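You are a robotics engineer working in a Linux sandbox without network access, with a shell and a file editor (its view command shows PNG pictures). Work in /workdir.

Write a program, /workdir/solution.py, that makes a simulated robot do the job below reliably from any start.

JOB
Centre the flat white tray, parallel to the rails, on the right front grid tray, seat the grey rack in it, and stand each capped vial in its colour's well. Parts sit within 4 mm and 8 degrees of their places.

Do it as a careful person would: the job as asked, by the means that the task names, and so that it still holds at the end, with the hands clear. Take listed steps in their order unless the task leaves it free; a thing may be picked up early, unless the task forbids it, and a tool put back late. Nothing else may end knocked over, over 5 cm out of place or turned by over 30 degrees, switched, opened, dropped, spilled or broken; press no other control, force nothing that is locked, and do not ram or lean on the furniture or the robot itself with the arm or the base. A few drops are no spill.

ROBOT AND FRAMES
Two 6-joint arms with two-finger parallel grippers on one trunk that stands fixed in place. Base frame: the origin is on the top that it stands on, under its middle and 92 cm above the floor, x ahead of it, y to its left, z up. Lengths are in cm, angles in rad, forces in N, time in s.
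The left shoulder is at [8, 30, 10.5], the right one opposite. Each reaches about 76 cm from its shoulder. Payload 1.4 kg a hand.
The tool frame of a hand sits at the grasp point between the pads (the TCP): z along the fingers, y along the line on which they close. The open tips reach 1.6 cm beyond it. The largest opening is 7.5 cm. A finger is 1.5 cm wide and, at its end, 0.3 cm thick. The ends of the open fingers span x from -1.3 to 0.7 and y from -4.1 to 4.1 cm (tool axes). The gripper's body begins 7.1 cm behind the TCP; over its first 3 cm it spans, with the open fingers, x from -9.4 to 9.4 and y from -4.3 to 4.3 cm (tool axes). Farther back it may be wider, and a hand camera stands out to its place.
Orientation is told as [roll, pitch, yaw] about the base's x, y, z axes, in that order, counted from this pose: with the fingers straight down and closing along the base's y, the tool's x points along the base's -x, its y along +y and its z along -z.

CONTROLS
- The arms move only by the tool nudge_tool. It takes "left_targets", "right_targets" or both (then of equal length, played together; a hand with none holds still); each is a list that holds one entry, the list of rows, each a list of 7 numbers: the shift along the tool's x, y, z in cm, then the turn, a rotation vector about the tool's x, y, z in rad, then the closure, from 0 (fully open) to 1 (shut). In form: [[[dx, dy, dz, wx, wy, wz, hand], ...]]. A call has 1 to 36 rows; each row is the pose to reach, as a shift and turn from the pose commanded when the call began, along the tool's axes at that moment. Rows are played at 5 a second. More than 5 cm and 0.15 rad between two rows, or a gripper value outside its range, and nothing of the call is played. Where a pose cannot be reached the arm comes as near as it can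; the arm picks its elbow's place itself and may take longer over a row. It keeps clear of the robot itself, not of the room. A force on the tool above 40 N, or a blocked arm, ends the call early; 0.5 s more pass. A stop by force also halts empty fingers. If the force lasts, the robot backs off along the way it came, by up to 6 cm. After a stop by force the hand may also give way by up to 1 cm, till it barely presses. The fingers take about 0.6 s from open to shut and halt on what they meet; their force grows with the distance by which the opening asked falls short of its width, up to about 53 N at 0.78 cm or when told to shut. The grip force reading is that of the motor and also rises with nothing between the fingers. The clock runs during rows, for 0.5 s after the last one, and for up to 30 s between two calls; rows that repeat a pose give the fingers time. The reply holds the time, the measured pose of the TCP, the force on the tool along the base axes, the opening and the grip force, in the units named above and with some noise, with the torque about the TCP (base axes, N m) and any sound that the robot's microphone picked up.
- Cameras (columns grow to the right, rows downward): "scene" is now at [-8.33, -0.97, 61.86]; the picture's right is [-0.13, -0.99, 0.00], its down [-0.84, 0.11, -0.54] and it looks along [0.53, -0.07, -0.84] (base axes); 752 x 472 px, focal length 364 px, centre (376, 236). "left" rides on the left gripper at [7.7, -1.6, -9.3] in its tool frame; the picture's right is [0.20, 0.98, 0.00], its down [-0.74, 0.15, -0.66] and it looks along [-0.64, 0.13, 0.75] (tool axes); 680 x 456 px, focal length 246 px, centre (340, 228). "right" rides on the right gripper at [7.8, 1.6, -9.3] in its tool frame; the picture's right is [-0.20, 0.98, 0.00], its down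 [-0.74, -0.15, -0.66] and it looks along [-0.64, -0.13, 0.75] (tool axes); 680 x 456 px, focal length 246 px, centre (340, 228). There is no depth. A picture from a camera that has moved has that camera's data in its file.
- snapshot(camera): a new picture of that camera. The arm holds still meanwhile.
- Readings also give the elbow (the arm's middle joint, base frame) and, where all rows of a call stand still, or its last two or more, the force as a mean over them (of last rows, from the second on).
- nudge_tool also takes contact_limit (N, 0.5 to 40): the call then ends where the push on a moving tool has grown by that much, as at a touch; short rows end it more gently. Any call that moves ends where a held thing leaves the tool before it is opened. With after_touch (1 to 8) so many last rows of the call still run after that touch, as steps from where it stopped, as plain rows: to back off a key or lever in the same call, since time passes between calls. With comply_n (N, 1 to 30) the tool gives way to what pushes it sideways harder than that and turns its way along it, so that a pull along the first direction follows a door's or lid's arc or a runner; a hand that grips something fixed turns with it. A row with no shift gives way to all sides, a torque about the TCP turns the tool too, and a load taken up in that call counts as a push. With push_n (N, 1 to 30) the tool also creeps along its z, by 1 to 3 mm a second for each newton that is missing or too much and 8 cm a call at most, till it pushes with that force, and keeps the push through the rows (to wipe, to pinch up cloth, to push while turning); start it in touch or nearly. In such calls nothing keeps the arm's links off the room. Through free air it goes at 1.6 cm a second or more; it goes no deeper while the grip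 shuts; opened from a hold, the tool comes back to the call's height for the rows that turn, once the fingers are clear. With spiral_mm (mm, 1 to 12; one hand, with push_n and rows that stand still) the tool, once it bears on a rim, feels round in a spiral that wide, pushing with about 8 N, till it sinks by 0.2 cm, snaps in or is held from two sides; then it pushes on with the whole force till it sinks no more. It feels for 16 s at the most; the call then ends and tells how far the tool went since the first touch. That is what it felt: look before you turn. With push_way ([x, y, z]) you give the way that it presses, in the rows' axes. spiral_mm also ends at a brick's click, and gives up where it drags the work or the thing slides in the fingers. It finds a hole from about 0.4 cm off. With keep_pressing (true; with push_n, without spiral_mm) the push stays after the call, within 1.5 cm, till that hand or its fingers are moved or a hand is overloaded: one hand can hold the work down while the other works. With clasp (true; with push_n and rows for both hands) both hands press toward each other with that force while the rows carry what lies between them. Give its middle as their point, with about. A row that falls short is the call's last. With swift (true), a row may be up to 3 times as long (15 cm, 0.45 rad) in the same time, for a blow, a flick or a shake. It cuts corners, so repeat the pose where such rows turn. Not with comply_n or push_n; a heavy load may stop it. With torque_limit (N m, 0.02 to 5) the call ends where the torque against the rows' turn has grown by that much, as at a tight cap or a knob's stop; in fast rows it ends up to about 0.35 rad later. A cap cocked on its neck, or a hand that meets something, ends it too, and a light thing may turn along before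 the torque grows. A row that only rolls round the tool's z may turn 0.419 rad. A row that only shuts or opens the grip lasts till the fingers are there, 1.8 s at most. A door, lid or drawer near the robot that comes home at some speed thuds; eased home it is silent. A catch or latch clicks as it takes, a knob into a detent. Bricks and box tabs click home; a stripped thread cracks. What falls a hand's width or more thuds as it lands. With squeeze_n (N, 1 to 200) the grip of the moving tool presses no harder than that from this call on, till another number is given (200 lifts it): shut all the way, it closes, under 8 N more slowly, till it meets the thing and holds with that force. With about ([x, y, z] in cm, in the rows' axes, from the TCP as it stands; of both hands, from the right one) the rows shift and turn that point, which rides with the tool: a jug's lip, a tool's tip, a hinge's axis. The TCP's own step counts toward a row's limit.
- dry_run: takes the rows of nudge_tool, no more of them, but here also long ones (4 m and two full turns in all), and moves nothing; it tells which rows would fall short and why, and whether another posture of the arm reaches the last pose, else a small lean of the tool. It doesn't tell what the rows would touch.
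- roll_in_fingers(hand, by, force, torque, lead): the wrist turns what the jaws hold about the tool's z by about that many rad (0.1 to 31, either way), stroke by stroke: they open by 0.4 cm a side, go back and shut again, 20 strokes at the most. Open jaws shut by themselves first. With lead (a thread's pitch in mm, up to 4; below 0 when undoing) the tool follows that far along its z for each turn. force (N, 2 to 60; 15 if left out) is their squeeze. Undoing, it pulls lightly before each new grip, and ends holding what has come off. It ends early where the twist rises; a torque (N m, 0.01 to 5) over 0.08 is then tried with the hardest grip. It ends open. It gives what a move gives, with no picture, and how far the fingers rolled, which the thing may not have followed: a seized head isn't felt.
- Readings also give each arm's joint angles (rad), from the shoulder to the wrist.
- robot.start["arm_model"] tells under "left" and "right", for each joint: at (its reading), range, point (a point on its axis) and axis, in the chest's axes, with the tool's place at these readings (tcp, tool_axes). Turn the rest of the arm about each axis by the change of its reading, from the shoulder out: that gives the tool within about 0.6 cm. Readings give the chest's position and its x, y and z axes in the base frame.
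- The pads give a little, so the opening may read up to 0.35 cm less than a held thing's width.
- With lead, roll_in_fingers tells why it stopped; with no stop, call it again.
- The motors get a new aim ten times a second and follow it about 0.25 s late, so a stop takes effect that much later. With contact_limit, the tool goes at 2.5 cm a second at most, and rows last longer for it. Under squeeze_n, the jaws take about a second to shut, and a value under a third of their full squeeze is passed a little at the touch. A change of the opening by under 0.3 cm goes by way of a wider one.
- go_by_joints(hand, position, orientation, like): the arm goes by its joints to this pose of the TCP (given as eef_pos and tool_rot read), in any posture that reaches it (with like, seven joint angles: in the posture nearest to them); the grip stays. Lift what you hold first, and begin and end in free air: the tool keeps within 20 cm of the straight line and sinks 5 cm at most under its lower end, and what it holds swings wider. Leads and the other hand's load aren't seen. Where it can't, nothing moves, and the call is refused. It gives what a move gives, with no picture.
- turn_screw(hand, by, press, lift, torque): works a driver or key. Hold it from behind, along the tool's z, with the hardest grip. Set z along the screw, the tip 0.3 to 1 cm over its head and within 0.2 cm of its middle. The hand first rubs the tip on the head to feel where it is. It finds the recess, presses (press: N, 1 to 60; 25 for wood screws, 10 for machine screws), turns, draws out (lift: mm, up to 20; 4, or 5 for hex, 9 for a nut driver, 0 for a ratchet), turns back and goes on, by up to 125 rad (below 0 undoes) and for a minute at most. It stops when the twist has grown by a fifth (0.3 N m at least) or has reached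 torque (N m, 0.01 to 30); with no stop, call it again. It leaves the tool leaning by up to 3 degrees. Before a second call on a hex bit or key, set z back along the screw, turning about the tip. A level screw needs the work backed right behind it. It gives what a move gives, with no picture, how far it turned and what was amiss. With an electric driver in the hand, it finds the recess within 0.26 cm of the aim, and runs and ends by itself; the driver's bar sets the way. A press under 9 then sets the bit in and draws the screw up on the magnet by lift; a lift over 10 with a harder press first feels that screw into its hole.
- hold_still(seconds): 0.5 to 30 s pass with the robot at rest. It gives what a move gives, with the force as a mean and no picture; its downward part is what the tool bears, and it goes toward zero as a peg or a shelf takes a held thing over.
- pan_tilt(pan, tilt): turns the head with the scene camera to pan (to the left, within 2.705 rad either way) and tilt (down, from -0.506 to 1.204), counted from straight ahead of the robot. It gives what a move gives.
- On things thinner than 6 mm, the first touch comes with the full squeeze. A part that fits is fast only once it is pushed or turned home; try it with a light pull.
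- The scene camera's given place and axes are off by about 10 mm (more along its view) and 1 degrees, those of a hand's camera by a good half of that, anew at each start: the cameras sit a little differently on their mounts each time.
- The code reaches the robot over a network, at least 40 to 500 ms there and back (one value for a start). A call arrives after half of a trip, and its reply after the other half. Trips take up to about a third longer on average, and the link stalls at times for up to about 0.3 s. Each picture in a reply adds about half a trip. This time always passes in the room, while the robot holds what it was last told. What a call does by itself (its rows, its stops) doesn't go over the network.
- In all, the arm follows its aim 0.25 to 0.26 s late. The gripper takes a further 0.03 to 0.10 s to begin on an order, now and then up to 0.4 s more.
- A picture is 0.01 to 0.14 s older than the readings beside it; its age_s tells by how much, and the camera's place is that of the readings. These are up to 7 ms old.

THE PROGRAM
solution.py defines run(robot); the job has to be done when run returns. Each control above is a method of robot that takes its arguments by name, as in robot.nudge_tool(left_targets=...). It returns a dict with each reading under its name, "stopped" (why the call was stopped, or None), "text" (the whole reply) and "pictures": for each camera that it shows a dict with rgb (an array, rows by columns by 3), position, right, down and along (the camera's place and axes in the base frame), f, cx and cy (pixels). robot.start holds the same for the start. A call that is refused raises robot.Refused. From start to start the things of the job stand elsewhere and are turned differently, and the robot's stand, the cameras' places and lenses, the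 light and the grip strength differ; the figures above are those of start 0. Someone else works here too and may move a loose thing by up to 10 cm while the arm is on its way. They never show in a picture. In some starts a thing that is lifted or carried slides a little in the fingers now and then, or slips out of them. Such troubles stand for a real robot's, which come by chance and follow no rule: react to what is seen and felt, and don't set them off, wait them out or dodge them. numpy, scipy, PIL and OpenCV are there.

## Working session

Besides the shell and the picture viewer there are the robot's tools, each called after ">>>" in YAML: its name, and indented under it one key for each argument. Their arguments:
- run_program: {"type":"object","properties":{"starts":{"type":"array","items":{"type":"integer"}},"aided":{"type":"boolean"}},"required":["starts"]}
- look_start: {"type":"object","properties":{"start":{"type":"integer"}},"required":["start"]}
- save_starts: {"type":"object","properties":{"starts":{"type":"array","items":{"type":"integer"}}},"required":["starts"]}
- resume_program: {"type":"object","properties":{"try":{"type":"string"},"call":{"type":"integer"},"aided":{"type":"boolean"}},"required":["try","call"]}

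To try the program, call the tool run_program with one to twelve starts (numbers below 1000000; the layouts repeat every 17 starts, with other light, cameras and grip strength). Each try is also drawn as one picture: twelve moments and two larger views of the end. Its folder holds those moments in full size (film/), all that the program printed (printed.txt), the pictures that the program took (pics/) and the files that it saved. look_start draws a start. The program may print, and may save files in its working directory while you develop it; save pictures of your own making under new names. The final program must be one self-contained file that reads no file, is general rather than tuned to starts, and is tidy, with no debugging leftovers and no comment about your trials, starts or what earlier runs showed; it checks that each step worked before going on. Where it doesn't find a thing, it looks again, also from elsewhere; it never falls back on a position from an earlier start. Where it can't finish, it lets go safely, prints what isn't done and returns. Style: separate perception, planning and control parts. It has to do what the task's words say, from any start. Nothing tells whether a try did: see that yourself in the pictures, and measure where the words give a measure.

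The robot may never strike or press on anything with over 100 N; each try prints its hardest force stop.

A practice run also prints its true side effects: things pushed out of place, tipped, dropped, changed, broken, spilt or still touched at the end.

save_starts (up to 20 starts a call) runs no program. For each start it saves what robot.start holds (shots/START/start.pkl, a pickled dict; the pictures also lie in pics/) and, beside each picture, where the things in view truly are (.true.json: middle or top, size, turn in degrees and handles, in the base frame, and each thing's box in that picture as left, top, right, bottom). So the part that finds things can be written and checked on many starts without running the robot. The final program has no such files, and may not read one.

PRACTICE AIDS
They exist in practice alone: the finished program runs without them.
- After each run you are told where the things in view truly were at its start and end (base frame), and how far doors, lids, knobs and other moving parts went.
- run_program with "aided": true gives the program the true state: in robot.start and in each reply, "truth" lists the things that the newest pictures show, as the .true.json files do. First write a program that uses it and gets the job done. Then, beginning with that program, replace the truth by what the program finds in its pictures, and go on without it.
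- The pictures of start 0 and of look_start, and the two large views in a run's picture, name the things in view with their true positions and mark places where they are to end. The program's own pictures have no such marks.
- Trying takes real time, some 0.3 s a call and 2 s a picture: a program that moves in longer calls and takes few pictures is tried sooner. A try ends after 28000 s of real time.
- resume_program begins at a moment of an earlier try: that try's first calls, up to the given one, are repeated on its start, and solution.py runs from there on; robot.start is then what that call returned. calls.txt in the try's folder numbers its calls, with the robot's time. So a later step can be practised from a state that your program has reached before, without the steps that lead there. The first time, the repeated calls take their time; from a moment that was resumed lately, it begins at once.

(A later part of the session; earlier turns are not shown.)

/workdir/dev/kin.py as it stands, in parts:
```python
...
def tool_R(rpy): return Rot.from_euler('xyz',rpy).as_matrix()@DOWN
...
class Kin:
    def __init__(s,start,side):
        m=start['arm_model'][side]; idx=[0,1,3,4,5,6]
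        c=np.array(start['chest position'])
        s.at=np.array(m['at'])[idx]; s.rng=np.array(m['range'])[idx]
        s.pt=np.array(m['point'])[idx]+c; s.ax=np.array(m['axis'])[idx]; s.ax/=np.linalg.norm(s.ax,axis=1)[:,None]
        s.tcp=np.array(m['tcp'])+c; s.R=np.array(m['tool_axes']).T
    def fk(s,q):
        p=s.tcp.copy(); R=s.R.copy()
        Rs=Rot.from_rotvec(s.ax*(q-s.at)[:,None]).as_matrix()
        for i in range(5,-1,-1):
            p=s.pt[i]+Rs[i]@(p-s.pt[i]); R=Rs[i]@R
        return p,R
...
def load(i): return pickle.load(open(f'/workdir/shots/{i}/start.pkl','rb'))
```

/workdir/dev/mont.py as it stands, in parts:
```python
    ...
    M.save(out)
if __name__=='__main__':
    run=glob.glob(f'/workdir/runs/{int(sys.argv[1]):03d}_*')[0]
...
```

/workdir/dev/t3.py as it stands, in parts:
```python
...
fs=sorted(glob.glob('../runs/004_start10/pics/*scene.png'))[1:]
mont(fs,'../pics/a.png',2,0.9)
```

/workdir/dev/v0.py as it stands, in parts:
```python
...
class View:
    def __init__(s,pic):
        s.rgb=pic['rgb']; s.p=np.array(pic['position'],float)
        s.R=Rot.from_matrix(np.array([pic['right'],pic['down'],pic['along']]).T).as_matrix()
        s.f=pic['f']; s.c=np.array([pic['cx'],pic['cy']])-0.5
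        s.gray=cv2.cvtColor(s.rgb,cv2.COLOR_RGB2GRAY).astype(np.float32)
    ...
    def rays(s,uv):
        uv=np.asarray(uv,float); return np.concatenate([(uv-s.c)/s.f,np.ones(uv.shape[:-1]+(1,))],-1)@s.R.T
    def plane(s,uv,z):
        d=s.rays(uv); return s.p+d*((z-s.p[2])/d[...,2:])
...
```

View /workdir/pics/a.png

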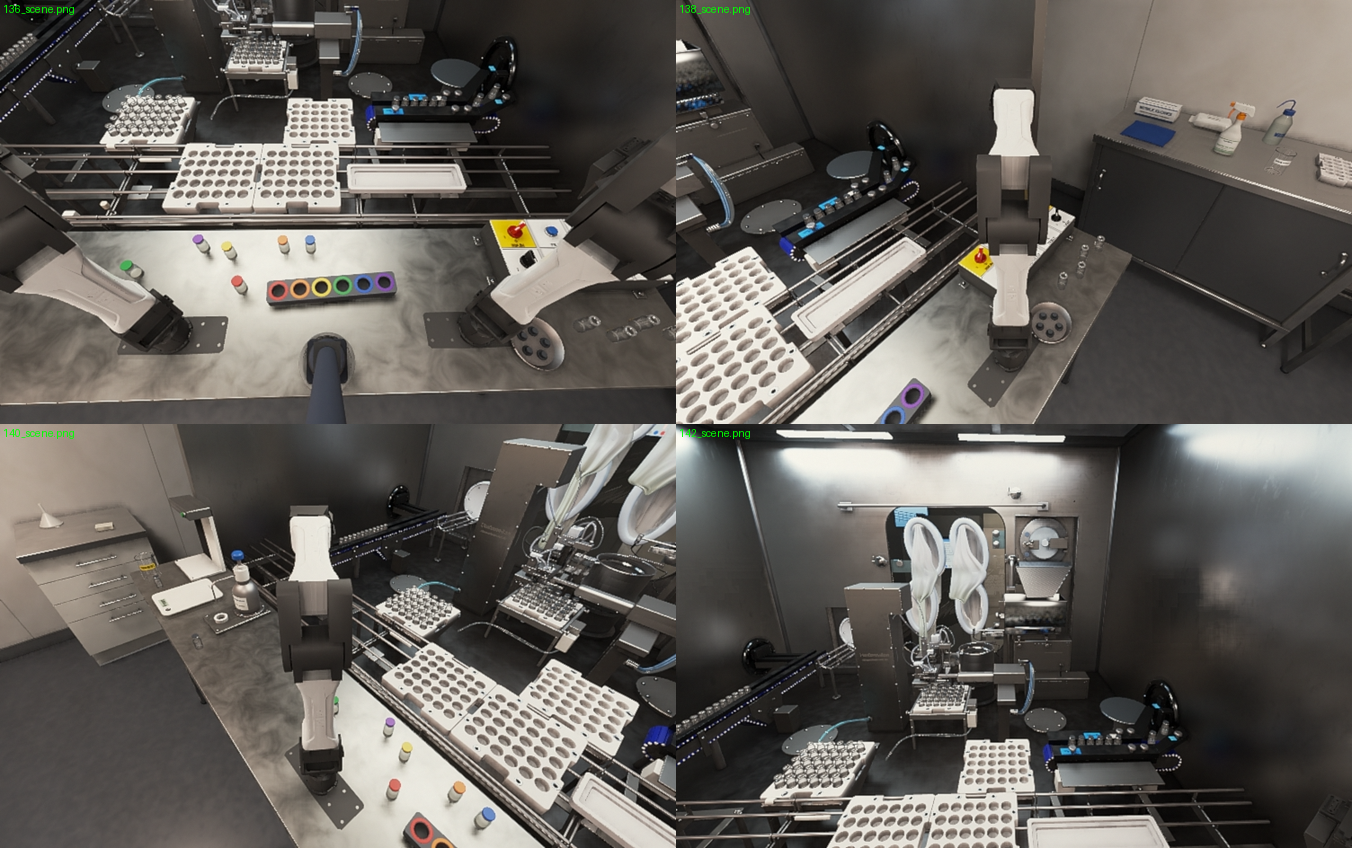

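```bash
cd /workdir/dev; cat > t4.py <<'E'
from v0 import *
o=[]
for n in (1,3):
    im=cv2.imread(f'../runs/003_start3/pics/{n:03d}_right.png')
    im=(255*(im/255.)**0.5).astype(np.uint8)[160:456,60:610]
    im=cv2.resize(im,None,fx=2.5,fy=2.5,interpolation=cv2.INTER_CUBIC)
    for u in range(100,610,50):
        for v in range(200,456,50):
            c=(int((u-60+.5)*2.5),int((v-160+.5)*2.5)); cv2.circle(im,c,1,(0,255,0),-1); cv2.putText(im,f'{u},{v}',c,0,0.33,(0,255,0))
    o.append(im)
cv2.imwrite('../pics/a.png',np.vstack(o))
E
python3 t4.py
```

```text
(no output)
```

View /workdir/pics/a.png

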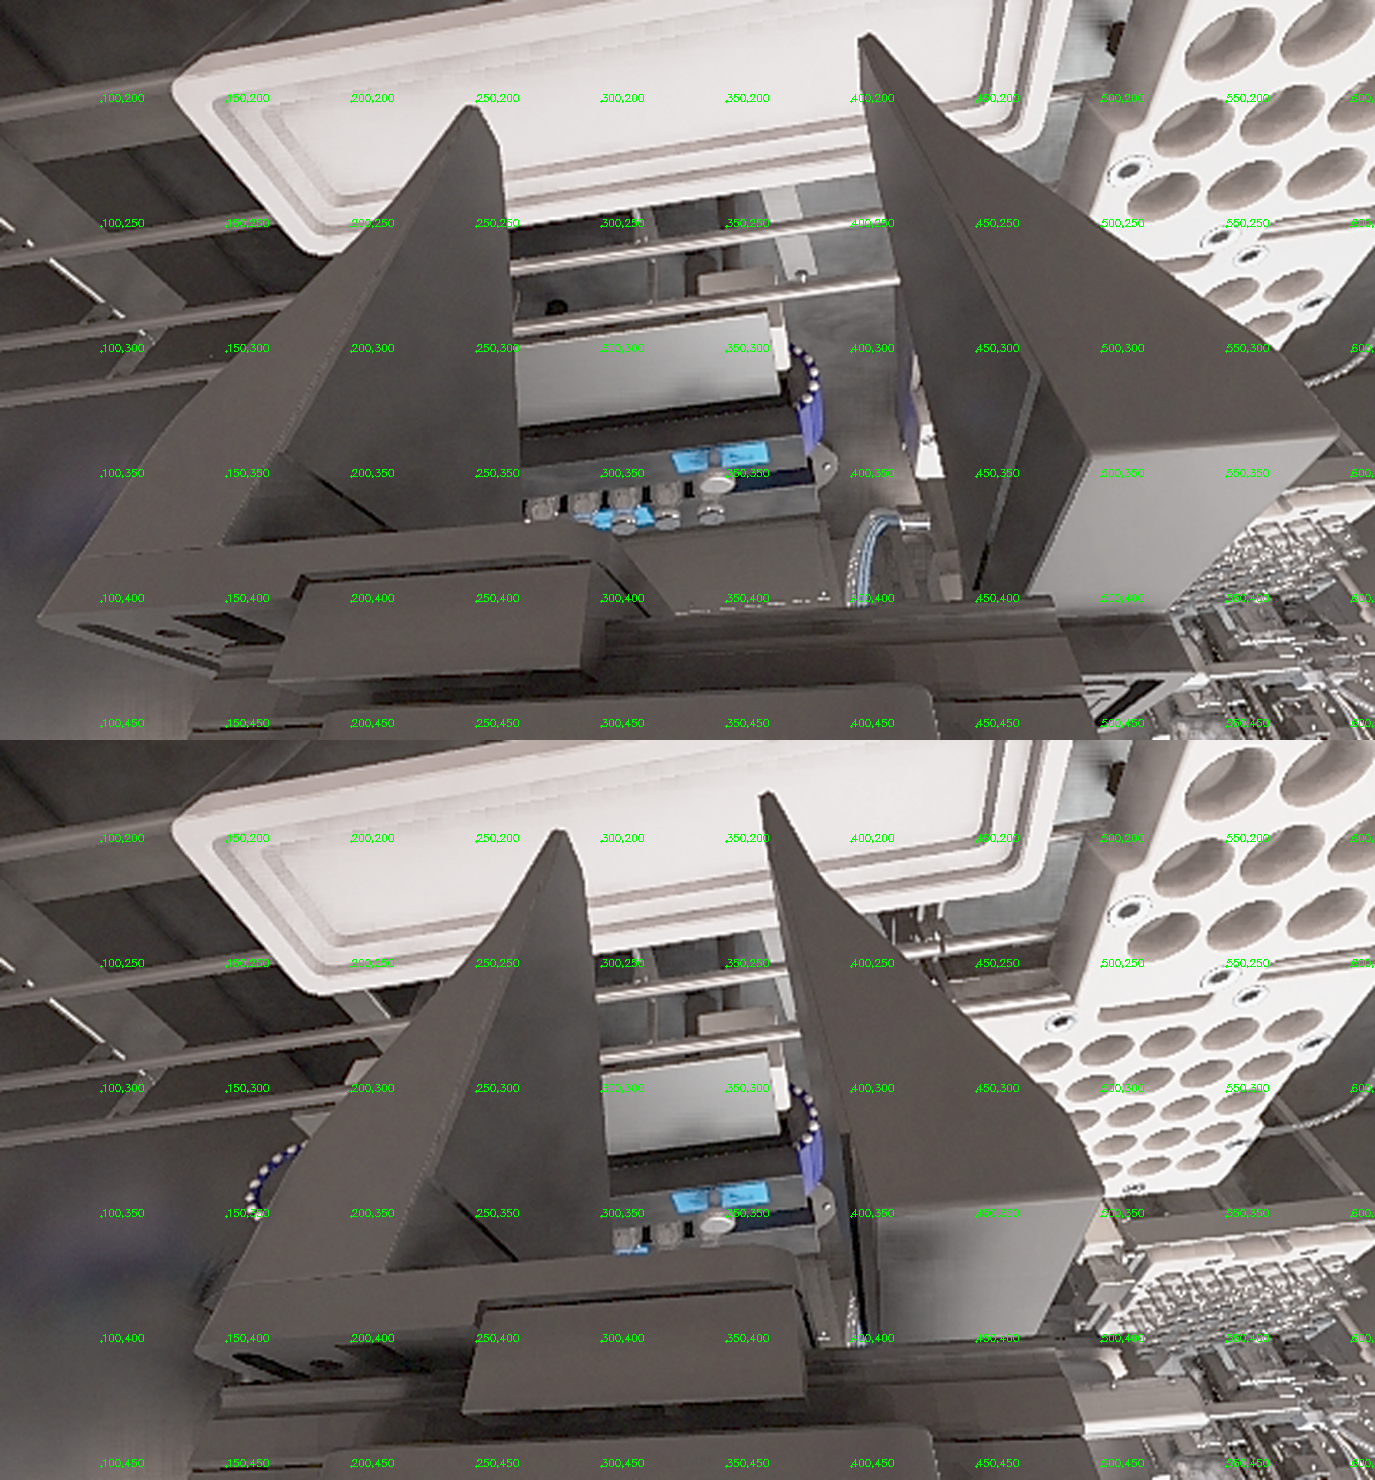

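```bash
cd /workdir/dev; cat > t5.py <<'E'
from v0 import *
s=load(3); v=View(s['pictures']['right']); R=tool_R(s['right_tool_rot']); v.p=R.T@(v.p-s['right_eef_pos']); v.R=R.T@v.R
A={'tip':((472,105),(557,89)),'knee':((497,147),(581,129)),'farbase':((523,525),(611,515)),'padbase':((281,453),(436,444)),'inbase':((221,545),(385,532)),'outbase':((82,560),(232,548)),'out2':((180,410),(310,397)),'car':((40,618),(196,605)),'car2':((605,530),(780,510))}
B={'tip':((866,35),(767,53)),'outknee':((945,117),(825,138)),'out2':((1277,360),(1065,382)),'outbase':((1338,433),(1102,452)),'inbase':((1092,450),(877,463)),'padbase':((1032,372),(843,390)),'knee':((862,85),(763,90))}
for sg,D in((-1,A),(1,B)):
    for k,(a,b) in D.items():
        d=[v.rays(np.array(x)/2.5+[59.5,159.5]) for x in(a,b)]
        t=np.linalg.lstsq(np.c_[d[0],-d[1]],[0,sg*(7.5-3.8)/2,0],rcond=None)[0]
        print(sg,k,v.p+t[0]*d[0],v.p+t[1]*d[1])
# FK residual
for st in (10,2,9):
    log=pickle.load(open(f'../runs/004_start{st}/log.pkl','rb')); K={h:Kin(log[0][1],h) for h in ('left','right')}
    for h in K:
        E=[];M=[]
        for tag,r in log:
            if tag[0] in('go','step','hold') and tag[1]==h:
                q=np.delete(r[h+'_joint angles'],2); p,R=K[h].fk(q); Rr=tool_R(r[h+'_tool_rot'])
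                E.append(np.r_[R.T@(r[h+'_eef_pos']-p),Rot.from_matrix(R.T@Rr).as_rotvec()*100])
                last=tag,r
            if tag==('snap',h) and last[0][0]=='hold':
                v=View(r['pictures'][h]); M.append(Rr.T@(v.p-last[1][h+'_eef_pos']))
        print(st,h,np.mean(E,0),np.std(E,0),np.array(M)[:2].ravel())
    print({k:v for k,v in log[2][1].items() if k not in('pictures','truth')})
E
python3 t5.py
```

```text
-1 tip [ 1.571 -4.592  1.132] [ 1.582 -2.742  1.138]
-1 knee [ 0.763 -4.273  0.653] [ 0.825 -2.427  0.695]
-1 farbase [-4.757 -4.758 -4.656] [-4.739 -2.909 -4.611]
-1 padbase [ 2.089 -4.382 -6.26 ] [ 2.058 -2.535 -6.322]
-1 inbase [ 1.872 -4.765 -7.07 ] [ 1.87  -2.915 -7.075]
-1 outbase [ 1.74  -6.599 -7.055] [ 1.739 -4.749 -7.058]
-1 out2 [ 1.839 -6.499 -5.409] [ 1.824 -4.65  -5.432]
-1 car [ 1.639 -6.778 -7.544] [ 1.645 -4.928 -7.526]
-1 car2 [ 1.049 -0.928 -6.925] [ 1.067  0.921 -6.874]
1 tip [1.66  3.371 0.943] [1.657 1.521 0.941]
1 outknee [ 1.494  4.058 -1.599] [ 1.472  2.209 -1.616]
1 out2 [ 1.754  5.674 -6.186] [ 1.752  3.824 -6.189]
1 outbase [ 1.756  5.692 -6.877] [ 1.76   3.842 -6.866]
1 inbase [ 1.783  3.763 -6.851] [ 1.801  1.914 -6.806]
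1 padbase [ 1.718  3.587 -6.033] [ 1.726  1.737 -6.018]
1 knee [0.963 3.162 0.371] [1.145 1.339 0.495]
10 left [-0.001  0.02   0.019 -0.013 -0.01   0.016] [0.024 0.027 0.028 0.109 0.098 0.094] []
10 right [ 0.004  0.006  0.005  0.027  0.009 -0.01 ] [0.029 0.029 0.029 0.079 0.106 0.108] [ 7.657  1.737 -9.329  7.661  1.721 -9.272]
{'stopped': None, 'text': 'taken', 'taken': ''}
2 left [-0.011 -0.018  0.003  0.025  0.02   0.037] [0.022 0.022 0.022 0.096 0.108 0.105] []
2 right [ 0.01  -0.005  0.004 -0.019  0.015 -0.019] [0.025 0.018 0.028 0.092 0.115 0.112] [ 7.699  1.49  -9.311  7.716  1.48  -9.294]
{'stopped': None, 'text': 'taken', 'taken': ''}
9 left [ 0.005 -0.013  0.007  0.032  0.014 -0.031] [0.013 0.021 0.019 0.088 0.087 0.108] []
9 right [ 0.003  0.004  0.005 -0.     0.007  0.016] [0.02  0.024 0.026 0.092 0.096 0.09 ] [ 7.73   1.411 -9.302  7.816  1.429 -9.317]
{'stopped': None, 'text': 'taken', 'taken': ''}
```

```bash
mkdir -p /workdir/dev/parts; cd /workdir/dev; cat > parts/a_head.py <<'E'
"""Set the white tray on the right front grid tray, seat the rack in it and stand the vials in their wells.

Lengths are in cm and angles in rad. Poses are 4 x 4 matrices, in the robot's base frame unless named otherwise.
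The file has four parts: shapes and geometry, perception, planning, control. The job's steps close it.
"""
import itertools

import cv2
import numpy as np
from scipy.spatial.transform import Rotation

# ======================================================================================================
# Shapes and geometry
# ======================================================================================================

UP = np.array([0.0, 0.0, 1.0])
FINGERS_DOWN = np.diag([-1.0, 1.0, -1.0])
FULL_OPENING = 7.5

GRID_TOP = 2.8
GRID_HALF = np.array([11.6, 11.0])
GRID_HOLE_RADIUS = 1.44
GRID_HOLES = np.array([[3.666 * (i - 2), 3.259 * (j - 2.5), GRID_TOP] for i in range(5) for j in range(6)])

E
cat > parts/c_geom.py <<'E'

class Trouble(Exception):
    """A step did not go as planned."""


def turn(vector):
    return cv2.Rodrigues(np.array(vector, float))[0]


def turn_vector(matrix):
    return Rotation.from_matrix(matrix[:3, :3]).as_rotvec()


def pose(position=(0, 0, 0), axes=np.eye(3)):
    matrix = np.eye(4)
    matrix[:3, :3], matrix[:3, 3] = axes, position
    return matrix


def flat_pose(x, y, z, yaw):
    return pose((x, y, z), turn(yaw * UP))


def inverse(frame):
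    return pose(-frame[:3, :3].T @ frame[:3, 3], frame[:3, :3].T)


def apply(frame, points):
    return np.asarray(points, float) @ frame[:3, :3].T + frame[:3, 3]


def moved(frame, change):
    """The frame shifted by change[:3] and turned about its own origin by change[3:], along the outer axes."""
    return pose(frame[:3, 3] + change[:3], turn(change[3:]) @ frame[:3, :3])


def change_between(start, end):
    return np.r_[end[:3, 3] - start[:3, 3], turn_vector(end[:3, :3] @ start[:3, :3].T)]


def raised(frame, height):
    return pose(frame[:3, 3] + height * UP, frame[:3, :3])


def at_height(frame, height):
    return raised(frame, height - frame[2, 3])


def yaw_of(frame):
    return np.arctan2(-frame[0, 1], frame[1, 1])


def lean_of(frame):
    return np.arccos(np.clip(frame[2, 2], -1, 1))


def wrapped(angle, period=2 * np.pi):
    return (angle + period / 2) % period - period / 2


def length(vectors):
    return np.linalg.norm(vectors, axis=-1)


def unit(vectors):
    return vectors / (length(vectors)[..., None] + 1e-12)


def compass(count):
    angles = (np.arange(count) + 0.5) * 2 * np.pi / count
    return np.c_[np.cos(angles), np.sin(angles), np.zeros(count)]


def solve(residuals, start, spread, rounds=3, robust=2.0):
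    """Robust least squares of residuals given in units of their noise, with a prior of zero +- spread on the
    unknowns. Returns the unknowns and the information that the residuals alone give on them."""
    x = np.array(start, float)
    prior = np.diag(1 / np.square(spread))
    for _ in range(rounds):
        r = residuals(x)
        slopes = np.stack([(residuals(x + step) - r) / 1e-5 for step in 1e-5 * np.eye(len(x))], 1)
        weighted = slopes.T / (1 + (r / robust) ** 2)
        information = weighted @ slopes
        x -= np.linalg.solve(information + prior, weighted @ r + prior @ x)
    return x, information


E
cat > parts/d_view.py <<'E'
# ======================================================================================================
# Perception
# ======================================================================================================

def sample(image, pixels):
    """Interpolated values of an image at a two-dimensional array of pixels."""
    pixels = np.clip(pixels, -9999, 9999).astype(np.float32)
    return cv2.remap(image, pixels[..., 0], pixels[..., 1], cv2.INTER_LINEAR, borderMode=cv2.BORDER_REPLICATE)


def peaks(score, size, least):
    """Rows and columns of the local maxima of a score, best first."""
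    found = np.argwhere((score >= cv2.dilate(score, np.ones((size, size)))) & (score > least))
    return found[np.argsort(-score[tuple(found.T)])]


class View:
    """A picture and the pose of its camera."""

    def __init__(self, picture):
        self.rgb = cv2.GaussianBlur(np.asarray(picture["rgb"], np.float32), (0, 0), 0.6)
        self.grey = self.rgb.mean(2)
        self.covered = np.zeros(self.grey.shape, np.uint8)
        axes = Rotation.from_matrix(np.array([picture["right"], picture["down"], picture["along"]]).T)
        self.camera = pose(picture["position"], axes.as_matrix())
        self.focal = picture["f"]
        self.centre = np.array([picture["cx"], picture["cy"]]) - 0.5

    @property
    def eye(self):
        return self.camera[:3, 3]

    def project(self, points, camera=None):
        local = apply(inverse(self.camera if camera is None else camera), points)
        return local[..., :2] / np.maximum(local[..., 2:], 0.05) * self.focal + self.centre

    def rays(self, pixels, camera=None):
        slopes = (np.asarray(pixels, float) - self.centre) / self.focal
        local = np.concatenate([slopes, np.ones_like(slopes[..., :1])], -1)
        return unit(local @ (self.camera if camera is None else camera)[:3, :3].T)

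    def on_level(self, pixels, height, camera=None):
        """Where the rays through these pixels meet a level plane."""
        eye, rays = self.eye if camera is None else camera[:3, 3], self.rays(pixels, camera)
        return eye + rays * (height - eye[2]) / np.minimum(rays[..., 2:], -0.01)

    def shows(self, pixels, margin=4):
        """Which pixels lie in the picture, clear of the gripper."""
        size = np.array(self.grey.shape[::-1])
        inside = ((pixels >= margin) & (pixels < size - margin)).all(-1)
        at = np.clip(pixels + 0.5, 0, size - 1).astype(int)
        return inside & (self.covered[at[..., 1], at[..., 0]] == 0)

    def behind(self, pixels, bodies):
        """Which pixels fall on one of the convex bodies, each given by its corners."""
        mask = np.zeros_like(self.covered)
        for corners in bodies:
            self.paint(mask, corners)
        at = np.clip(pixels + 0.5, 0, np.array(mask.shape[::-1]) - 1).astype(int)
        return mask[at[..., 1], at[..., 0]] > 0

    def paint(self, mask, corners, border=3):
        corners = corners[(corners - self.eye) @ self.camera[:3, 2] > 0.5]
        if len(corners) > 2:
            hull = cv2.convexHull(self.project(corners).round().astype(np.int32))
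            cv2.fillConvexPoly(mask, hull, 1)
            cv2.polylines(mask, [hull], True, 1, 2 * border)

    def from_above(self, frame, half, cell):
        """The grey picture laid on the xy plane of a frame: the image, where it is valid, and its points."""
        x, y = np.meshgrid(np.arange(-half[0], half[0], cell), np.arange(-half[1], half[1], cell), indexing="ij")
        points = apply(frame, np.stack([x, y, np.zeros_like(x)], -1))
        pixels = self.project(points)
        return sample(self.grey, pixels), self.shows(pixels, 0), points


def outline(points, along, brighter):
    """Samples of an edge. Each is three points: on the edge, a little along it, a little to its brighter side."""
    return np.stack(np.broadcast_arrays(points, points + 0.02 * along, points + 0.02 * brighter), -2).reshape(-1, 3, 3)


def circles(centres, radius, count, outward=1):
    ways = compass(count)
    return outline(np.reshape(centres, (-1, 1, 3)) + radius * ways, np.cross(UP, ways), outward * ways)


def edge_profiles(image, pixels, reach):
    """Cuts across a projected outline: its normals, the offsets along them, and the image's values there."""
    along = unit(pixels[:, 1] - pixels[:, 0])
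    normals = np.c_[along[:, 1], -along[:, 0]]
    normals *= np.where(((pixels[:, 2] - pixels[:, 0]) * normals).sum(1) < 0, -1, 1)[:, None]
    offsets = np.arange(-reach - 1.5, reach + 1.6, 0.5)
    return normals, offsets, sample(image, pixels[:, :1] + normals[:, None] * offsets[:, None])


def steepest_rise(offsets, profiles):
    """For each profile the offset and height of its clearest rise, favouring those near the middle."""
    rise = profiles[:, 4:] - profiles[:, :-4]
    before, here, after, offsets = rise[:, :-2], rise[:, 1:-1], rise[:, 2:], offsets[3:-3]
    heights = np.where((here >= before) & (here > after), here, 0)
    best = np.arange(len(here)), (heights * (1 - 0.5 * (offsets / offsets[-1]) ** 2)).argmax(1)
    bend = np.minimum(before[best] + after[best] - 2 * here[best], -1e-6)
    return offsets[best[1]] + np.clip(0.25 * (before[best] - after[best]) / bend, -0.25, 0.25), heights[best]


class Edges:
    """Points of a model, each matched to an edge in a picture."""

    def __init__(self, points, pixels, normals, offsets, profiles, usable, least):
        shifts, heights = steepest_rise(offsets, profiles)
        self.found = usable & (heights > least)
        self.sought = int(usable.sum())
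        self.points, self.normals = points[self.found, 0], normals[self.found]
        self.pixels = pixels[self.found, 0] + self.normals * shifts[self.found, None]

    def misses(self, pixels):
        return ((pixels - self.pixels) * self.normals).sum(1)


def grey_edges(view, model, frame, reach, least, bodies=()):
    """Match the outline of a model at this pose to steps in brightness, but not behind the given bodies."""
    pixels = view.project(apply(frame, model))
    usable = view.shows(pixels[:, 0]) & ~view.behind(pixels[:, 0], bodies)
    return Edges(model, pixels, *edge_profiles(view.grey, pixels, reach), usable, least)


E
cat > parts/e_grid.py <<'E'
# --- Grid trays ---------------------------------------------------------------------------------------

def grid_template(cell):
    """How a grid tray looks from above."""
    x, y = np.meshgrid(*[np.arange(-(half // cell), half // cell + 1) * cell for half in GRID_HALF], indexing="ij")
    to_hole = length(np.stack([x, y], -1)[:, :, None] - GRID_HOLES[:, :2]).min(-1)
    notches = (abs(x) > 9.9) & (abs(y) < 2.8) | (abs(y) > 10.1) & (abs(x) < 3.3)
    return cv2.GaussianBlur(((to_hole > GRID_HOLE_RADIUS) & ~notches).astype(np.float32), (0, 0), 0.3 / cell)


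def find_grids(view, cell=0.2):
    """Poses of the empty grid trays in an overview: the right front one first, or none if that can't be told."""
    template = grid_template(cell)

    def search(yaw):
        image, _, points = view.from_above(flat_pose(55, 0, GRID_TOP, yaw), (42, 75), cell)
        score = cv2.matchTemplate(image, template, cv2.TM_CCOEFF_NORMED)
        return [(score[tuple(at)], flat_pose(*points[tuple(at + np.array(template.shape) // 2)][:2], 0, yaw))
                for at in peaks(score, int(36 / cell), 0.4)]

    def merit(yaw):
        return sum(score for score, _ in search(yaw)[:2])

    yaw = max(np.radians(np.arange(-30, 31, 3)), key=merit)
    yaw = max(yaw + np.radians(np.arange(-2, 2.1, 0.5)), key=merit)
    grids = [grid for _, grid in search(yaw)]
    places = np.reshape([turn(-yaw * UP) @ grid[:3, 3] for grid in grids], (-1, 3))
    front = [i for i, place in enumerate(places) if place[0] < places[:, 0].min() + GRID_HALF[0]]
    if len(front) < 2:
        return []
    distances = length(places - places[min(front, key=lambda i: places[i, 1])])
    return [grids[i] for i in np.argsort(distances) if distances[i] < 40]


def hole_marks(view, grid, bodies, cell=0.15):
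    """Pixels of what looks like the middle of a grid tray's hole, nearest to the camera first."""
    image, valid, points = view.from_above(raised(grid, GRID_TOP), (38, 38), cell)
    x, y = np.mgrid[-12:13, -12:13] * cell
    disc = cv2.GaussianBlur((np.hypot(x, y) > GRID_HOLE_RADIUS).astype(np.float32), (0, 0), 1.2)
    score = np.pad(cv2.matchTemplate(image, disc, cv2.TM_CCOEFF_NORMED), 12)
    window = np.ones((21, 21))
    lightest, darkest = cv2.dilate(image, window), cv2.erode(image, window)
    score *= (cv2.erode(valid.astype(np.uint8), np.ones((11, 11))) > 0) & (lightest > 100) & (lightest - darkest > 25)
    marks = points[tuple(peaks(score, 15, 0.55).T)]
    marks = marks[np.argsort(length(marks - view.eye))]
    pixels = view.project(marks[length(marks - view.eye) < 45])
    return pixels[~view.behind(pixels, bodies)]


def match_holes(view, holes, marks, spread):
    """The change of the camera's pose that lays the most marks on holes."""
    seen = view.on_level(marks, GRID_TOP)
    gaps = length(seen[:, None] - holes)
    best, best_merit = None, 3.0
    for seed in np.flatnonzero(gaps.min(1) < 3 * spread[0] + 0.5)[:9:2]:
        for hole in np.flatnonzero(gaps[seed] < 3 * spread[0] + 1.0):
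            change = np.r_[holes[hole] - seen[seed], 0, 0, 0]
            for radius, slack in ((5.5, 1.0), (11, 0.9), (60, 0.8), (60, 0.5)):
                distances = length(view.on_level(marks, GRID_TOP, moved(view.camera, change))[:, None] - holes)
                used = (distances.min(1) < slack) & (length(seen - seen[seed]) < radius)
                matched = holes[distances.argmin(1)[used]]
                change, _ = solve(lambda x: (view.project(matched, moved(view.camera, x)) - marks[used]).ravel() / 2,
                                  change, spread, 2)
            merit = used.sum() - 0.15 * np.square(change / spread).sum()
            if merit > best_merit:
                best, best_merit = change, merit
    return best


def hole_edges(view, grid, reach, bodies):
    near = length(apply(grid, GRID_HOLES) - view.eye) < 36
    return grey_edges(view, circles(GRID_HOLES[near], GRID_HOLE_RADIUS, 16), grid, reach, 10, bodies) if near.any() else None


def register(view, grids, spread, bodies=()):
    """Correct the view's camera pose, known within spread, from the grid trays' holes.
    Returns the information gained on that pose, or None where the holes don't show well enough."""
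    holes = np.concatenate([apply(grid, GRID_HOLES) for grid in grids])
    change = match_holes(view, holes, hole_marks(view, grids[0], bodies), spread)
    if change is None:
        return None
    believed = view.camera
    for reach in (4, 2.5, 1.5):
        view.camera = moved(believed, change)
        near = holes[length(holes - view.eye) < max(length(holes - view.eye).min() + 12, 32)]
        edges = grey_edges(view, circles(near, GRID_HOLE_RADIUS, 16), np.eye(4), reach, 10, bodies)
        change, information = solve(lambda x: edges.misses(view.project(edges.points, moved(believed, x))),
                                    change, spread, robust=0.3 * reach)
    view.camera = moved(believed, change)
    agreeing = (abs(edges.misses(view.project(edges.points))) < 0.8).sum()
    if agreeing < max(60, 0.45 * edges.sought):
        view.camera = believed
        return None
    return information


E
cat > build.sh <<'E'
#!/bin/bash
cd /workdir/dev; cat parts/*.py > sol.py
E
chmod +x build.sh; ./build.sh
cat > util.py <<'E'
import pickle,json,glob,time,sys
from sol import *
np.set_printoptions(precision=2,suppress=True,linewidth=200)
def start(i): return pickle.load(open(f'/workdir/shots/{i}/start.pkl','rb'))
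def truth(i):
    T={}
    for c in('left','right','scene'):
        for t in json.load(open(f'/workdir/shots/{i}/pics/000_{c}.true.json'))['things']: T[t['name'].split()[0].split('-')[0]]=t
    return T
def tpose(t): return flat_pose(t['centre'][0],t['centre'][1],t['foot_top_z'][0],np.radians(t['yaw']+90))
def log(name): return pickle.load(open(f'/workdir/runs/{name}/log.pkl','rb'))
def read_pose(r,h): return pose(r[h+'_eef_pos'],Rotation.from_euler('xyz',r[h+'_tool_rot']).as_matrix()@FINGERS_DOWN)
def deg(c): return np.r_[c[:3],np.degrees(c[3:])]
def save(ims,cols=2,out='/workdir/pics/a.png'):
    h=max(i.shape[0] for i in ims);w=max(i.shape[1] for i in ims)
    M=np.zeros((h*((len(ims)+cols-1)//cols),w*cols,3),np.uint8)
    for j,i in enumerate(ims):
        if i.ndim==2:i=np.dstack([i]*3)
        M[j//cols*h:j//cols*h+i.shape[0],j%cols*w:j%cols*w+i.shape[1]]=np.clip(i,0,255)
    cv2.imwrite(out,M[...,::-1])
def dots(im,px,col,s=1):
    for u,v in np.reshape(px,(-1,2)):
        u,v=int((u+.5)*s),int((v+.5)*s)
        if 0<=u<im.shape[1]-1 and 0<=v<im.shape[0]-1: im[v:v+2,u:u+2]=col
def top(v,frame,half,cell):
    _,_,P=v.from_above(frame,half,cell); px=v.project(P); return (sample(v.rgb,px)*(v.shows(px,0)*.5+.5)[...,None])[::-1,::-1].copy()
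E
cat > t6.py <<'E'
from util import *
for i in range(17):
    t=time.time(); v=View(start(i)['pictures']['scene']); G=find_grids(v); T=tpose(truth(i)['central'])
    print(i,round(time.time()-t,1),[deg(change_between(T,g))[[0,1,5]] for g in G])
out={}
for st in (10,2,9):
    L=log(f'004_start{st}'); T=tpose(truth(st)['central']); grids=[T,T@pose((0,22.2,0))]; F=[]
    t=time.time();n=0
    for tag,r in L:
        if 'right_eef_pos' in r: last=r;lt=tag
        if tag[0]=='snap' and tag[1]!='scene':
            h=tag[1];v=View(r['pictures'][h]);c0=v.camera
            I=register(v,grids,np.r_[1.2,1.2,1,.06,.06,.06]);n+=1
            if I is not None: F.append(dict(h=h,read=c0,cam=v.camera,I=I,q=np.delete(last[h+'_joint angles'],2),qc=lt[4],pic=r['pictures'][h],kind=lt[0]))
    print(st,len(F),n,time.time()-t); out[st]=F
pickle.dump(out,open('fixes.pkl','wb'))
E
python3 t6.py
```

```text
0 1.0 [array([ 1. , -0.6,  0. ]), array([ 0.8, 22. ,  0. ]), array([24.4, -6. ,  0. ])]
1 1.0 [array([-0.22, -2.68, -0.5 ]), array([-0.03, 19.52, -0.5 ]), array([22.74, -7.68, -0.5 ])]
2 1.0 [array([-2.4,  1.4,  0. ]), array([-2.2, 23.2,  0. ])]
3 1.0 [array([ 2.38, -0.15, -0.5 ]), array([ 2.57, 22.45, -0.5 ]), array([25.93, -5.75, -0.5 ])]
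4 0.9 [array([ 1.82, -0.06,  0.5 ]), array([ 1.62, 23.14,  0.5 ]), array([26.07, -5.45,  0.5 ])]
5 1.0 [array([-0.8 ,  0.84,  1.  ]), array([-1.18, 23.03,  1.  ]), array([21.48, -3.57,  1.  ])]
6 1.0 [array([1.85, 0.02, 1.5 ]), array([ 1.26, 22.41,  1.5 ])]
7 1.0 [array([ 0.53, -0.14,  1.  ]), array([ 0.15, 21.66,  1.  ]), array([23.22, -4.74,  1.  ])]
8 1.0 [array([ 4.71, -0.03,  0.5 ]), array([ 4.71, 22.77,  0.5 ]), array([28.75, -5.02,  0.5 ])]
9 1.3 [array([-1. , -2.8,  0. ]), array([-1. , 18.8,  0. ]), array([21. , -8.2,  0. ])]
10 1.1 [array([1.11, 3.34, 0.5 ]), array([ 1.31, 25.94,  0.5 ]), array([24.15, -1.66,  0.5 ])]
11 1.2 [array([-0.15,  0.12, -0.5 ]), array([ 0.05, 22.92, -0.5 ]), array([23.2 , -4.89, -0.5 ])]
12 1.0 [array([ 1.57, -0.28, -1.  ]), array([ 1.97, 22.31, -1.  ]), array([24.89, -5.49, -1.  ])]
13 1.0 [array([ 0.91, -0.02,  1.  ]), array([ 0.33, 21.77,  1.  ]), array([23.59, -4.63,  1.  ])]
14 1.0 [array([-0.2, -1. ,  0. ]), array([-0.2, 20.8,  0. ]), array([22. , -6.2,  0. ])]
15 1.0 [array([-3. , -1.8,  0. ]), array([-3.4, 19.4,  0. ])]
16 1.0 [array([-0.37, -1.03,  1.5 ]), array([-0.93, 20.37,  1.5 ]), array([22.17, -6.04,  1.5 ])]
10 41 47 4.199120044708252
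2 43 47 4.031146049499512
9 45 47 4.309953212738037
```

```bash
cd /workdir/dev; cat > t7.py <<'E'
from util import *
from scipy.optimize import least_squares
out=pickle.load(open('fixes.pkl','rb'))
class K:
    def __init__(s,st,h):
        m=st['arm_model'][h]; idx=[0,1,3,4,5,6]; c=np.array(st['chest position'])
        s.at=np.array(m['at'])[idx]; s.pt=np.array(m['point'])[idx]+c; s.ax=unit(np.array(m['axis'])[idx]); s.T=pose(np.array(m['tcp'])+c,Rotation.from_matrix(np.array(m['tool_axes']).T).as_matrix())
    def chain(s,q):
        M=np.eye(4);P=[];A=[]
        for p,a,d in zip(s.pt,s.ax,q-s.at):
            P.append(apply(M,p));A.append(M[:3,:3]@a);R=turn(a*d);M=M@pose(p-R@p,R)
        return M@s.T,np.array(P),np.array(A)
    def grav(s,q):
        T,P,A=s.chain(q)
        ms=[(1,1.47,(P[1]+P[2])/2),(2,0.98,(P[2]+P[3])/2),(3,0.47,(P[3]+P[4])/2+0*P[4]),(4,0.4,P[5]),(5,0.7,apply(T,[-4,0,-9]))]
        return np.array([sum(A[j]@np.cross(c-P[j],[0,0,-9.81*m/100]) for k,m,c in ms if k>=j) for j in range(6)])
if __name__=='__main__':
  for st,F0 in out.items():
    for h in('right','left'):
        k=K(start(st),h);F=[f for f in F0 if f['h']==h]
        M=[inverse(k.chain(f['q'])[0])@f['read'] for f in F]
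        M0=moved(M[0],np.median([change_between(M[0],m) for m in M],0))
        for f in F:
            f['g']=k.grav(f['q']); f['sd']=np.sqrt(np.diag(np.linalg.inv(f['I']))); f['T']=f['read']@inverse(M0)
            T,P,A=k.chain(f['q']); f['J']=np.r_[np.cross(A,T[:3,3]-P).T,A.T]
        F=[f for f in F if f['sd'][:3].max()<0.25]
        for name,mask in (('off',[1,0,0,0]),('off+flex',[1,1,0,0]),('off+flex+dir',[1,1,1,0]),('all',[1,1,1,1])):
            def res(x,raw=False):
                o=[]
                for f in F:
                    dq=x[6:12]*mask[0]+x[12:18]*f['g']*mask[1]+x[18:24]*np.sign(f['qc']-f['q'])*mask[2]+x[24:30]*np.tanh(f['g']/0.05)*mask[3]
                    T=k.chain(f['q']+dq)[0]@inverse(k.chain(f['q'])[0])@f['T']
                    o.append(deg(change_between(T,f['cam']@inverse(moved(M0,x[:6])))))
                return np.array(o) if raw else np.r_[(np.array(o)/[.1,.1,.1,.3,.3,.3]).ravel(),x/np.r_[.6,.6,.6,.012,.012,.012,[.04]*6,[.02]*6,[.01]*12]]
            s=least_squares(res,np.zeros(30),loss='soft_l1',max_nfev=12); r=res(s.x,True)
            print(st,h,len(F),name,np.median(abs(r),0)*1.48)
        print('   mount',deg(s.x[:6]),'\n   off',np.degrees(s.x[6:12]),'flex',np.degrees(s.x[12:18]),'\n   dir',np.degrees(s.x[18:24]),'gsign',np.degrees(s.x[24:]),'outl',(abs(r[:,:3]).max(1)>.6).sum())
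  print(np.array([f['g'] for f in F[:4]]))
E
python3 t7.py
```

```text
10 right 26 off [0.14 0.27 0.17 0.28 0.29 0.24]
10 right 26 off+flex [0.18 0.33 0.18 0.32 0.34 0.26]
10 right 26 off+flex+dir [0.17 0.29 0.17 0.29 0.33 0.25]
10 right 26 all [0.16 0.3  0.17 0.3  0.35 0.25]
   mount [-0.02  0.   -0.01 -0.05 -0.59  0.37] 
   off [-0.93  1.93 -0.4   1.87  1.69  3.3 ] flex [ 0.   -0.08  0.02  0.11 -0.26  0.01] 
   dir [-0.01 -0.11 -0.06  0.11  0.01 -0.1 ] gsign [ 0.    0.33 -0.07  0.36 -0.1   0.06] outl 6
10 left 14 off [0.06 0.1  0.12 0.14 0.25 0.14]
10 left 14 off+flex [0.07 0.24 0.08 0.17 0.05 0.12]
10 left 14 off+flex+dir [0.09 0.24 0.05 0.23 0.11 0.13]
10 left 14 all [0.08 0.23 0.06 0.25 0.08 0.14]
   mount [ 0.1  -0.01 -0.01  0.05 -0.31 -0.99] 
   off [ 0.1  -1.06  0.52  0.05  0.2   0.46] flex [-0.    0.06  0.    0.82  0.21 -0.01] 
   dir [ 0.1  -0.06 -0.01 -0.03 -0.04  0.  ] gsign [-0.   -0.07  0.08  0.01  0.26 -0.03] outl 0
2 right 30 off [1.28 1.62 0.62 0.53 0.71 0.42]
2 right 30 off+flex [0.45 1.76 0.67 0.35 0.54 0.4 ]
2 right 30 off+flex+dir [1.87 1.74 0.66 0.64 0.79 0.39]
2 right 30 all [2.01 1.96 0.67 0.55 0.39 0.25]
   mount [ 0.01  0.01  0.   -0.35 -1.29  1.92] 
   off [ 3.57 -1.86  0.21 -4.2  -0.07  6.59] flex [-0.   -0.15  1.   -0.74 -0.02  0.  ] 
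   dir [ 0.11  0.07 -0.4   0.28 -0.29 -0.1 ] gsign [-0.   -1.74  0.15 -2.38  0.49  0.01] outl 30
2 left 13 off [0.14 0.1  0.19 0.18 0.16 0.37]
2 left 13 off+flex [0.2  0.07 0.17 0.14 0.19 0.38]
2 left 13 off+flex+dir [0.11 0.08 0.19 0.18 0.2  0.25]
2 left 13 all [0.11 0.08 0.19 0.16 0.19 0.09]
   mount [-0.    0.    0.   -0.66 -0.22  0.6 ] 
   off [ 0.68  0.21 -0.02 -0.28  1.59 -0.94] flex [ 0.    0.03 -0.03  0.03 -0.01  0.  ] 
   dir [-0.08  0.03  0.15 -0.06  0.05 -0.28] gsign [-0.    0.17 -0.01 -0.03 -0.01  0.01] outl 0
9 right 30 off [0.17 0.23 0.13 0.45 0.28 2.03]
9 right 30 off+flex [0.19 0.47 0.18 0.45 0.32 1.61]
9 right 30 off+flex+dir [0.21 0.38 0.2  0.49 0.4  1.3 ]
9 right 30 all [0.19 0.34 0.16 0.3  0.42 1.29]
   mount [-0.    0.   -0.    1.53  0.53 -0.35] 
   off [ 1.74 -0.45 -0.03  0.76  1.41  1.02] flex [ 0.    0.01 -0.08  0.33  0.06  0.  ] 
   dir [ 0.11  0.01 -0.27 -0.15 -0.29 -0.62] gsign [ 0.   -0.43 -0.03  0.73  0.54  0.  ] outl 2
9 left 14 off [0.3  0.23 0.43 0.35 0.47 1.93]
9 left 14 off+flex [0.21 0.24 0.2  0.52 0.48 1.9 ]
9 left 14 off+flex+dir [0.22 0.23 0.15 0.44 0.3  0.79]
9 left 14 all [0.21 0.29 0.17 0.43 0.47 0.71]
   mount [ 0.02 -0.01  0.   -0.02 -0.1   1.86] 
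   off [ 1.34 -2.84  0.95 -2.6   0.35  0.39] flex [ 0.    0.24  0.21 -0.32 -0.04 -0.01] 
   dir [ 0.47  0.27  0.12 -0.4  -0.22 -1.21] gsign [ 0.   -0.81  0.21 -0.63  0.34 -0.06] outl 2
[[ 0.    6.52  5.17  0.08  0.01 -0.  ]
 [ 0.    2.32  5.43  0.52 -0.11 -0.  ]
 [ 0.    6.31  5.54  0.44  0.    0.  ]
 [ 0.    5.11  5.35  0.37  0.02  0.  ]]
```

```bash
cd /workdir/dev; sed -i 's/s=least_squares(res,np.zeros(30),loss=.soft_l1.,max_nfev=12)/SC=np.r_[[.6]*3,[.012]*27];s=least_squares(res,np.zeros(30),loss="soft_l1",x_scale=SC,max_nfev=15);s=least_squares(res,s.x,loss="cauchy",f_scale=2,x_scale=SC,max_nfev=15)/' t7.py; sed -i "s/^  print(np.array.*/        if st==2 and h=='right': print(np.c_[r,[f['sd'][:3].max() for f in F],[f['T'][:3,3] for f in F],[f['pic']['age_s'] for f in F]])/" t7.py; python3 t7.py
```

```text
10 right 26 off [0.16 0.28 0.11 0.24 0.24 0.24]
10 right 26 off+flex [0.16 0.27 0.12 0.23 0.23 0.23]
10 right 26 off+flex+dir [0.14 0.31 0.12 0.2  0.23 0.2 ]
10 right 26 all [0.14 0.31 0.13 0.22 0.22 0.2 ]
   mount [-0.45 -0.2  -0.42  0.19 -0.58  0.61] 
   off [-0.84  0.11  1.15  0.73  1.43  3.18] flex [ 0.    0.03  0.23 -0.21 -0.34  0.01] 
   dir [-0.07 -0.06 -0.01  0.02  0.01 -0.1 ] gsign [-0.    0.01  0.07  0.07 -0.07  0.06] outl 3
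10 left 14 off [0.06 0.08 0.12 0.14 0.24 0.14]
10 left 14 off+flex [0.04 0.09 0.11 0.16 0.21 0.14]
10 left 14 off+flex+dir [0.05 0.08 0.1  0.17 0.14 0.13]
10 left 14 all [0.05 0.07 0.1  0.15 0.12 0.14]
   mount [ 0.38  0.16 -0.25  0.09 -0.38 -0.18] 
   off [-0.02 -0.67  1.99 -0.2   0.22  1.16] flex [ 0.    0.05 -0.26  0.35  0.16 -0.  ] 
   dir [ 0.01 -0.09 -0.02 -0.02 -0.11 -0.09] gsign [-0.   -0.04  0.11  0.01  0.11 -0.02] outl 0
2 right 30 off [0.23 0.65 0.48 0.32 0.12 0.44]
2 right 30 off+flex [0.21 0.7  0.37 0.32 0.25 0.44]
2 right 30 off+flex+dir [0.2  0.64 0.31 0.22 0.27 0.25]
2 right 30 all [0.19 0.62 0.28 0.21 0.25 0.24]
   mount [ 2.13  1.79  0.4  -0.04 -0.69  0.03] 
   off [ 1.31 -3.9  11.81 -4.9  -0.79  6.3 ] flex [-0.    0.17 -1.98  1.62  0.09  0.02] 
   dir [-0.03  0.08 -0.01 -0.08 -0.13 -0.25] gsign [ 0.   -0.14  0.1  -0.45  0.01  0.08] outl 15
[[ -0.27  -3.07  -0.38  -0.08  -0.17   0.21   0.13  25.08   3.93  17.69   0.05]
 [ -1.     0.37   0.23   0.02   0.08   0.23   0.23  35.23 -31.78  14.8    0.03]
 [  0.04   0.57  -0.02   0.19  -0.32   0.13   0.09  33.99 -12.45  15.97   0.04]
 [ -0.5    1.34  -0.01  -0.28   0.69  -0.08   0.21  19.23 -13.26  17.28   0.03]
 [  3.44   0.02  -0.35  -0.15   0.06   0.02   0.18  19.7   -6.13  15.31   0.03]
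 [ -0.05   0.44  -0.38  -0.05   0.2   -0.09   0.15  23.48  -5.68  14.5    0.03]
 [  0.02   0.28   0.13   0.01  -0.34  -0.27   0.09  37.05 -14.59  16.89   0.03]
 [ -0.03  -0.13   0.56  -0.03  -0.15   0.2    0.13  32.03 -20.59  18.56   0.04]
 [ -0.49  -0.54   0.35  -0.08  -0.35  -0.16   0.18  39.69 -32.52  14.13   0.04]
 [ -0.23   0.92   0.43  -0.13   0.43  -0.06   0.16  25.51 -17.76  18.     0.03]
 [  0.05   0.23   0.18   0.15   0.17  -0.11   0.16  24.39 -16.93  17.07   0.04]
 [ -0.3    0.32   0.    -0.56   0.31   0.16   0.14  22.63 -10.51  17.23   0.04]
 [  0.85  -3.75   3.32   3.3   -4.52   0.22   0.05  43.63  -1.95  15.6    0.05]
 [ -0.49  -1.47  -1.86   0.14  -0.1   -0.7    0.08  20.8    0.69  12.63   0.03]
 [  0.34  -3.23  -0.17   0.31  -0.57  -0.08   0.08  31.29   3.97  17.8    0.03]
 [ -0.14  -0.41   0.02   0.11  -0.15  -0.41   0.1   42.2  -24.01  13.14   0.02]
 [ -0.05  -1.05  -0.52   0.71  -0.34   0.06   0.06  29.69  -1.13  13.36   0.04]
 [ -0.13   0.76   0.01  -0.07   0.43  -0.27   0.13  28.65 -14.78  15.53   0.04]
 [ -0.13  -3.86   0.56  -0.08   0.1    0.04   0.15  27.93 -22.14  17.42   0.05]
 [  0.06  -0.68  -0.19   0.33   0.05  -0.03   0.06  32.27  -9.04  13.35   0.05]
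 [  0.17  -0.64   0.02   0.32   0.08  -0.03   0.09  30.04 -18.62  15.86   0.02]
 [  3.62   0.99  -0.39  -0.22  -0.23   0.16   0.13  24.91  -3.77  15.11   0.03]
 [  0.01   0.08  -0.7    0.14  -0.12   0.07   0.17  21.47   2.76  14.35   0.04]
 [  0.05  -0.11   0.19  -0.33  -0.12   0.04   0.09  31.19 -10.66  18.51   0.04]
 [ -0.14  -0.15  -0.55  -0.3    0.02   0.18   0.12  24.95   2.51  13.2    0.05]
 [  0.13  -0.16  -0.03  -0.13   0.02  -0.42   0.08  38.06 -15.77  12.84   0.04]
 [  0.12  -0.13  -0.09   0.48  -0.03  -0.63   0.09  34.98 -17.08  11.98   0.04]
 [  0.02   0.06  -0.09  -0.01  -0.12   0.26   0.08  37.3  -15.83  12.02   0.03]
 [ -0.13   0.12   0.09  -0.52  -0.45   0.33   0.06  40.85 -14.32  14.34   0.04]
 [  0.01  -0.1    0.09  -0.04  -0.19  -0.44   0.07  38.43 -15.59  13.5    0.02]]
2 left 13 off [0.13 0.1  0.19 0.19 0.17 0.37]
2 left 13 off+flex [0.15 0.09 0.18 0.16 0.17 0.37]
2 left 13 off+flex+dir [0.15 0.08 0.19 0.12 0.19 0.07]
2 left 13 all [0.13 0.07 0.2  0.1  0.16 0.07]
   mount [-0.13 -0.01  0.07 -0.63 -0.49  0.23] 
   off [ 0.76  0.34  0.2  -0.64  1.71 -1.23] flex [-0.    0.01 -0.04  0.26  0.02  0.01] 
   dir [-0.09  0.06  0.12 -0.05 -0.13 -0.25] gsign [-0.    0.02  0.01  0.39 -0.02  0.03] outl 0
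9 right 30 off [0.15 0.15 0.1  0.43 0.3  2.15]
9 right 30 off+flex [0.14 0.16 0.1  0.44 0.18 2.12]
9 right 30 off+flex+dir [0.12 0.2  0.12 0.4  0.21 1.17]
9 right 30 all [0.12 0.2  0.12 0.34 0.19 1.18]
   mount [ 0.13  0.84 -0.99  0.52  0.29 -0.03] 
   off [ 1.31 -0.49  0.06 -0.16  3.05  1.2 ] flex [-0.    0.07  0.1  -0.09  0.96  0.  ] 
   dir [-0.06  0.04  0.02 -0.33 -0.48 -1.19] gsign [ 0.   -0.03  0.   -0.21 -0.22  0.  ] outl 0
9 left 14 off [0.2  0.2  0.42 0.33 0.55 1.86]
9 left 14 off+flex [0.16 0.25 0.18 0.45 0.45 1.81]
9 left 14 off+flex+dir [0.18 0.15 0.13 0.39 0.26 0.79]
9 left 14 all [0.17 0.17 0.12 0.4  0.27 0.78]
   mount [ 0.36 -0.26  0.01 -0.19 -0.36  0.22] 
   off [ 1.5  -2.75  3.45 -2.89  0.34 -1.05] flex [ 0.    0.22 -0.37 -0.51  0.01 -0.01] 
   dir [ 0.26  0.15  0.04 -0.46 -0.37 -1.39] gsign [ 0.   -0.13  0.14 -0.06  0.35 -0.03] outl 2
```

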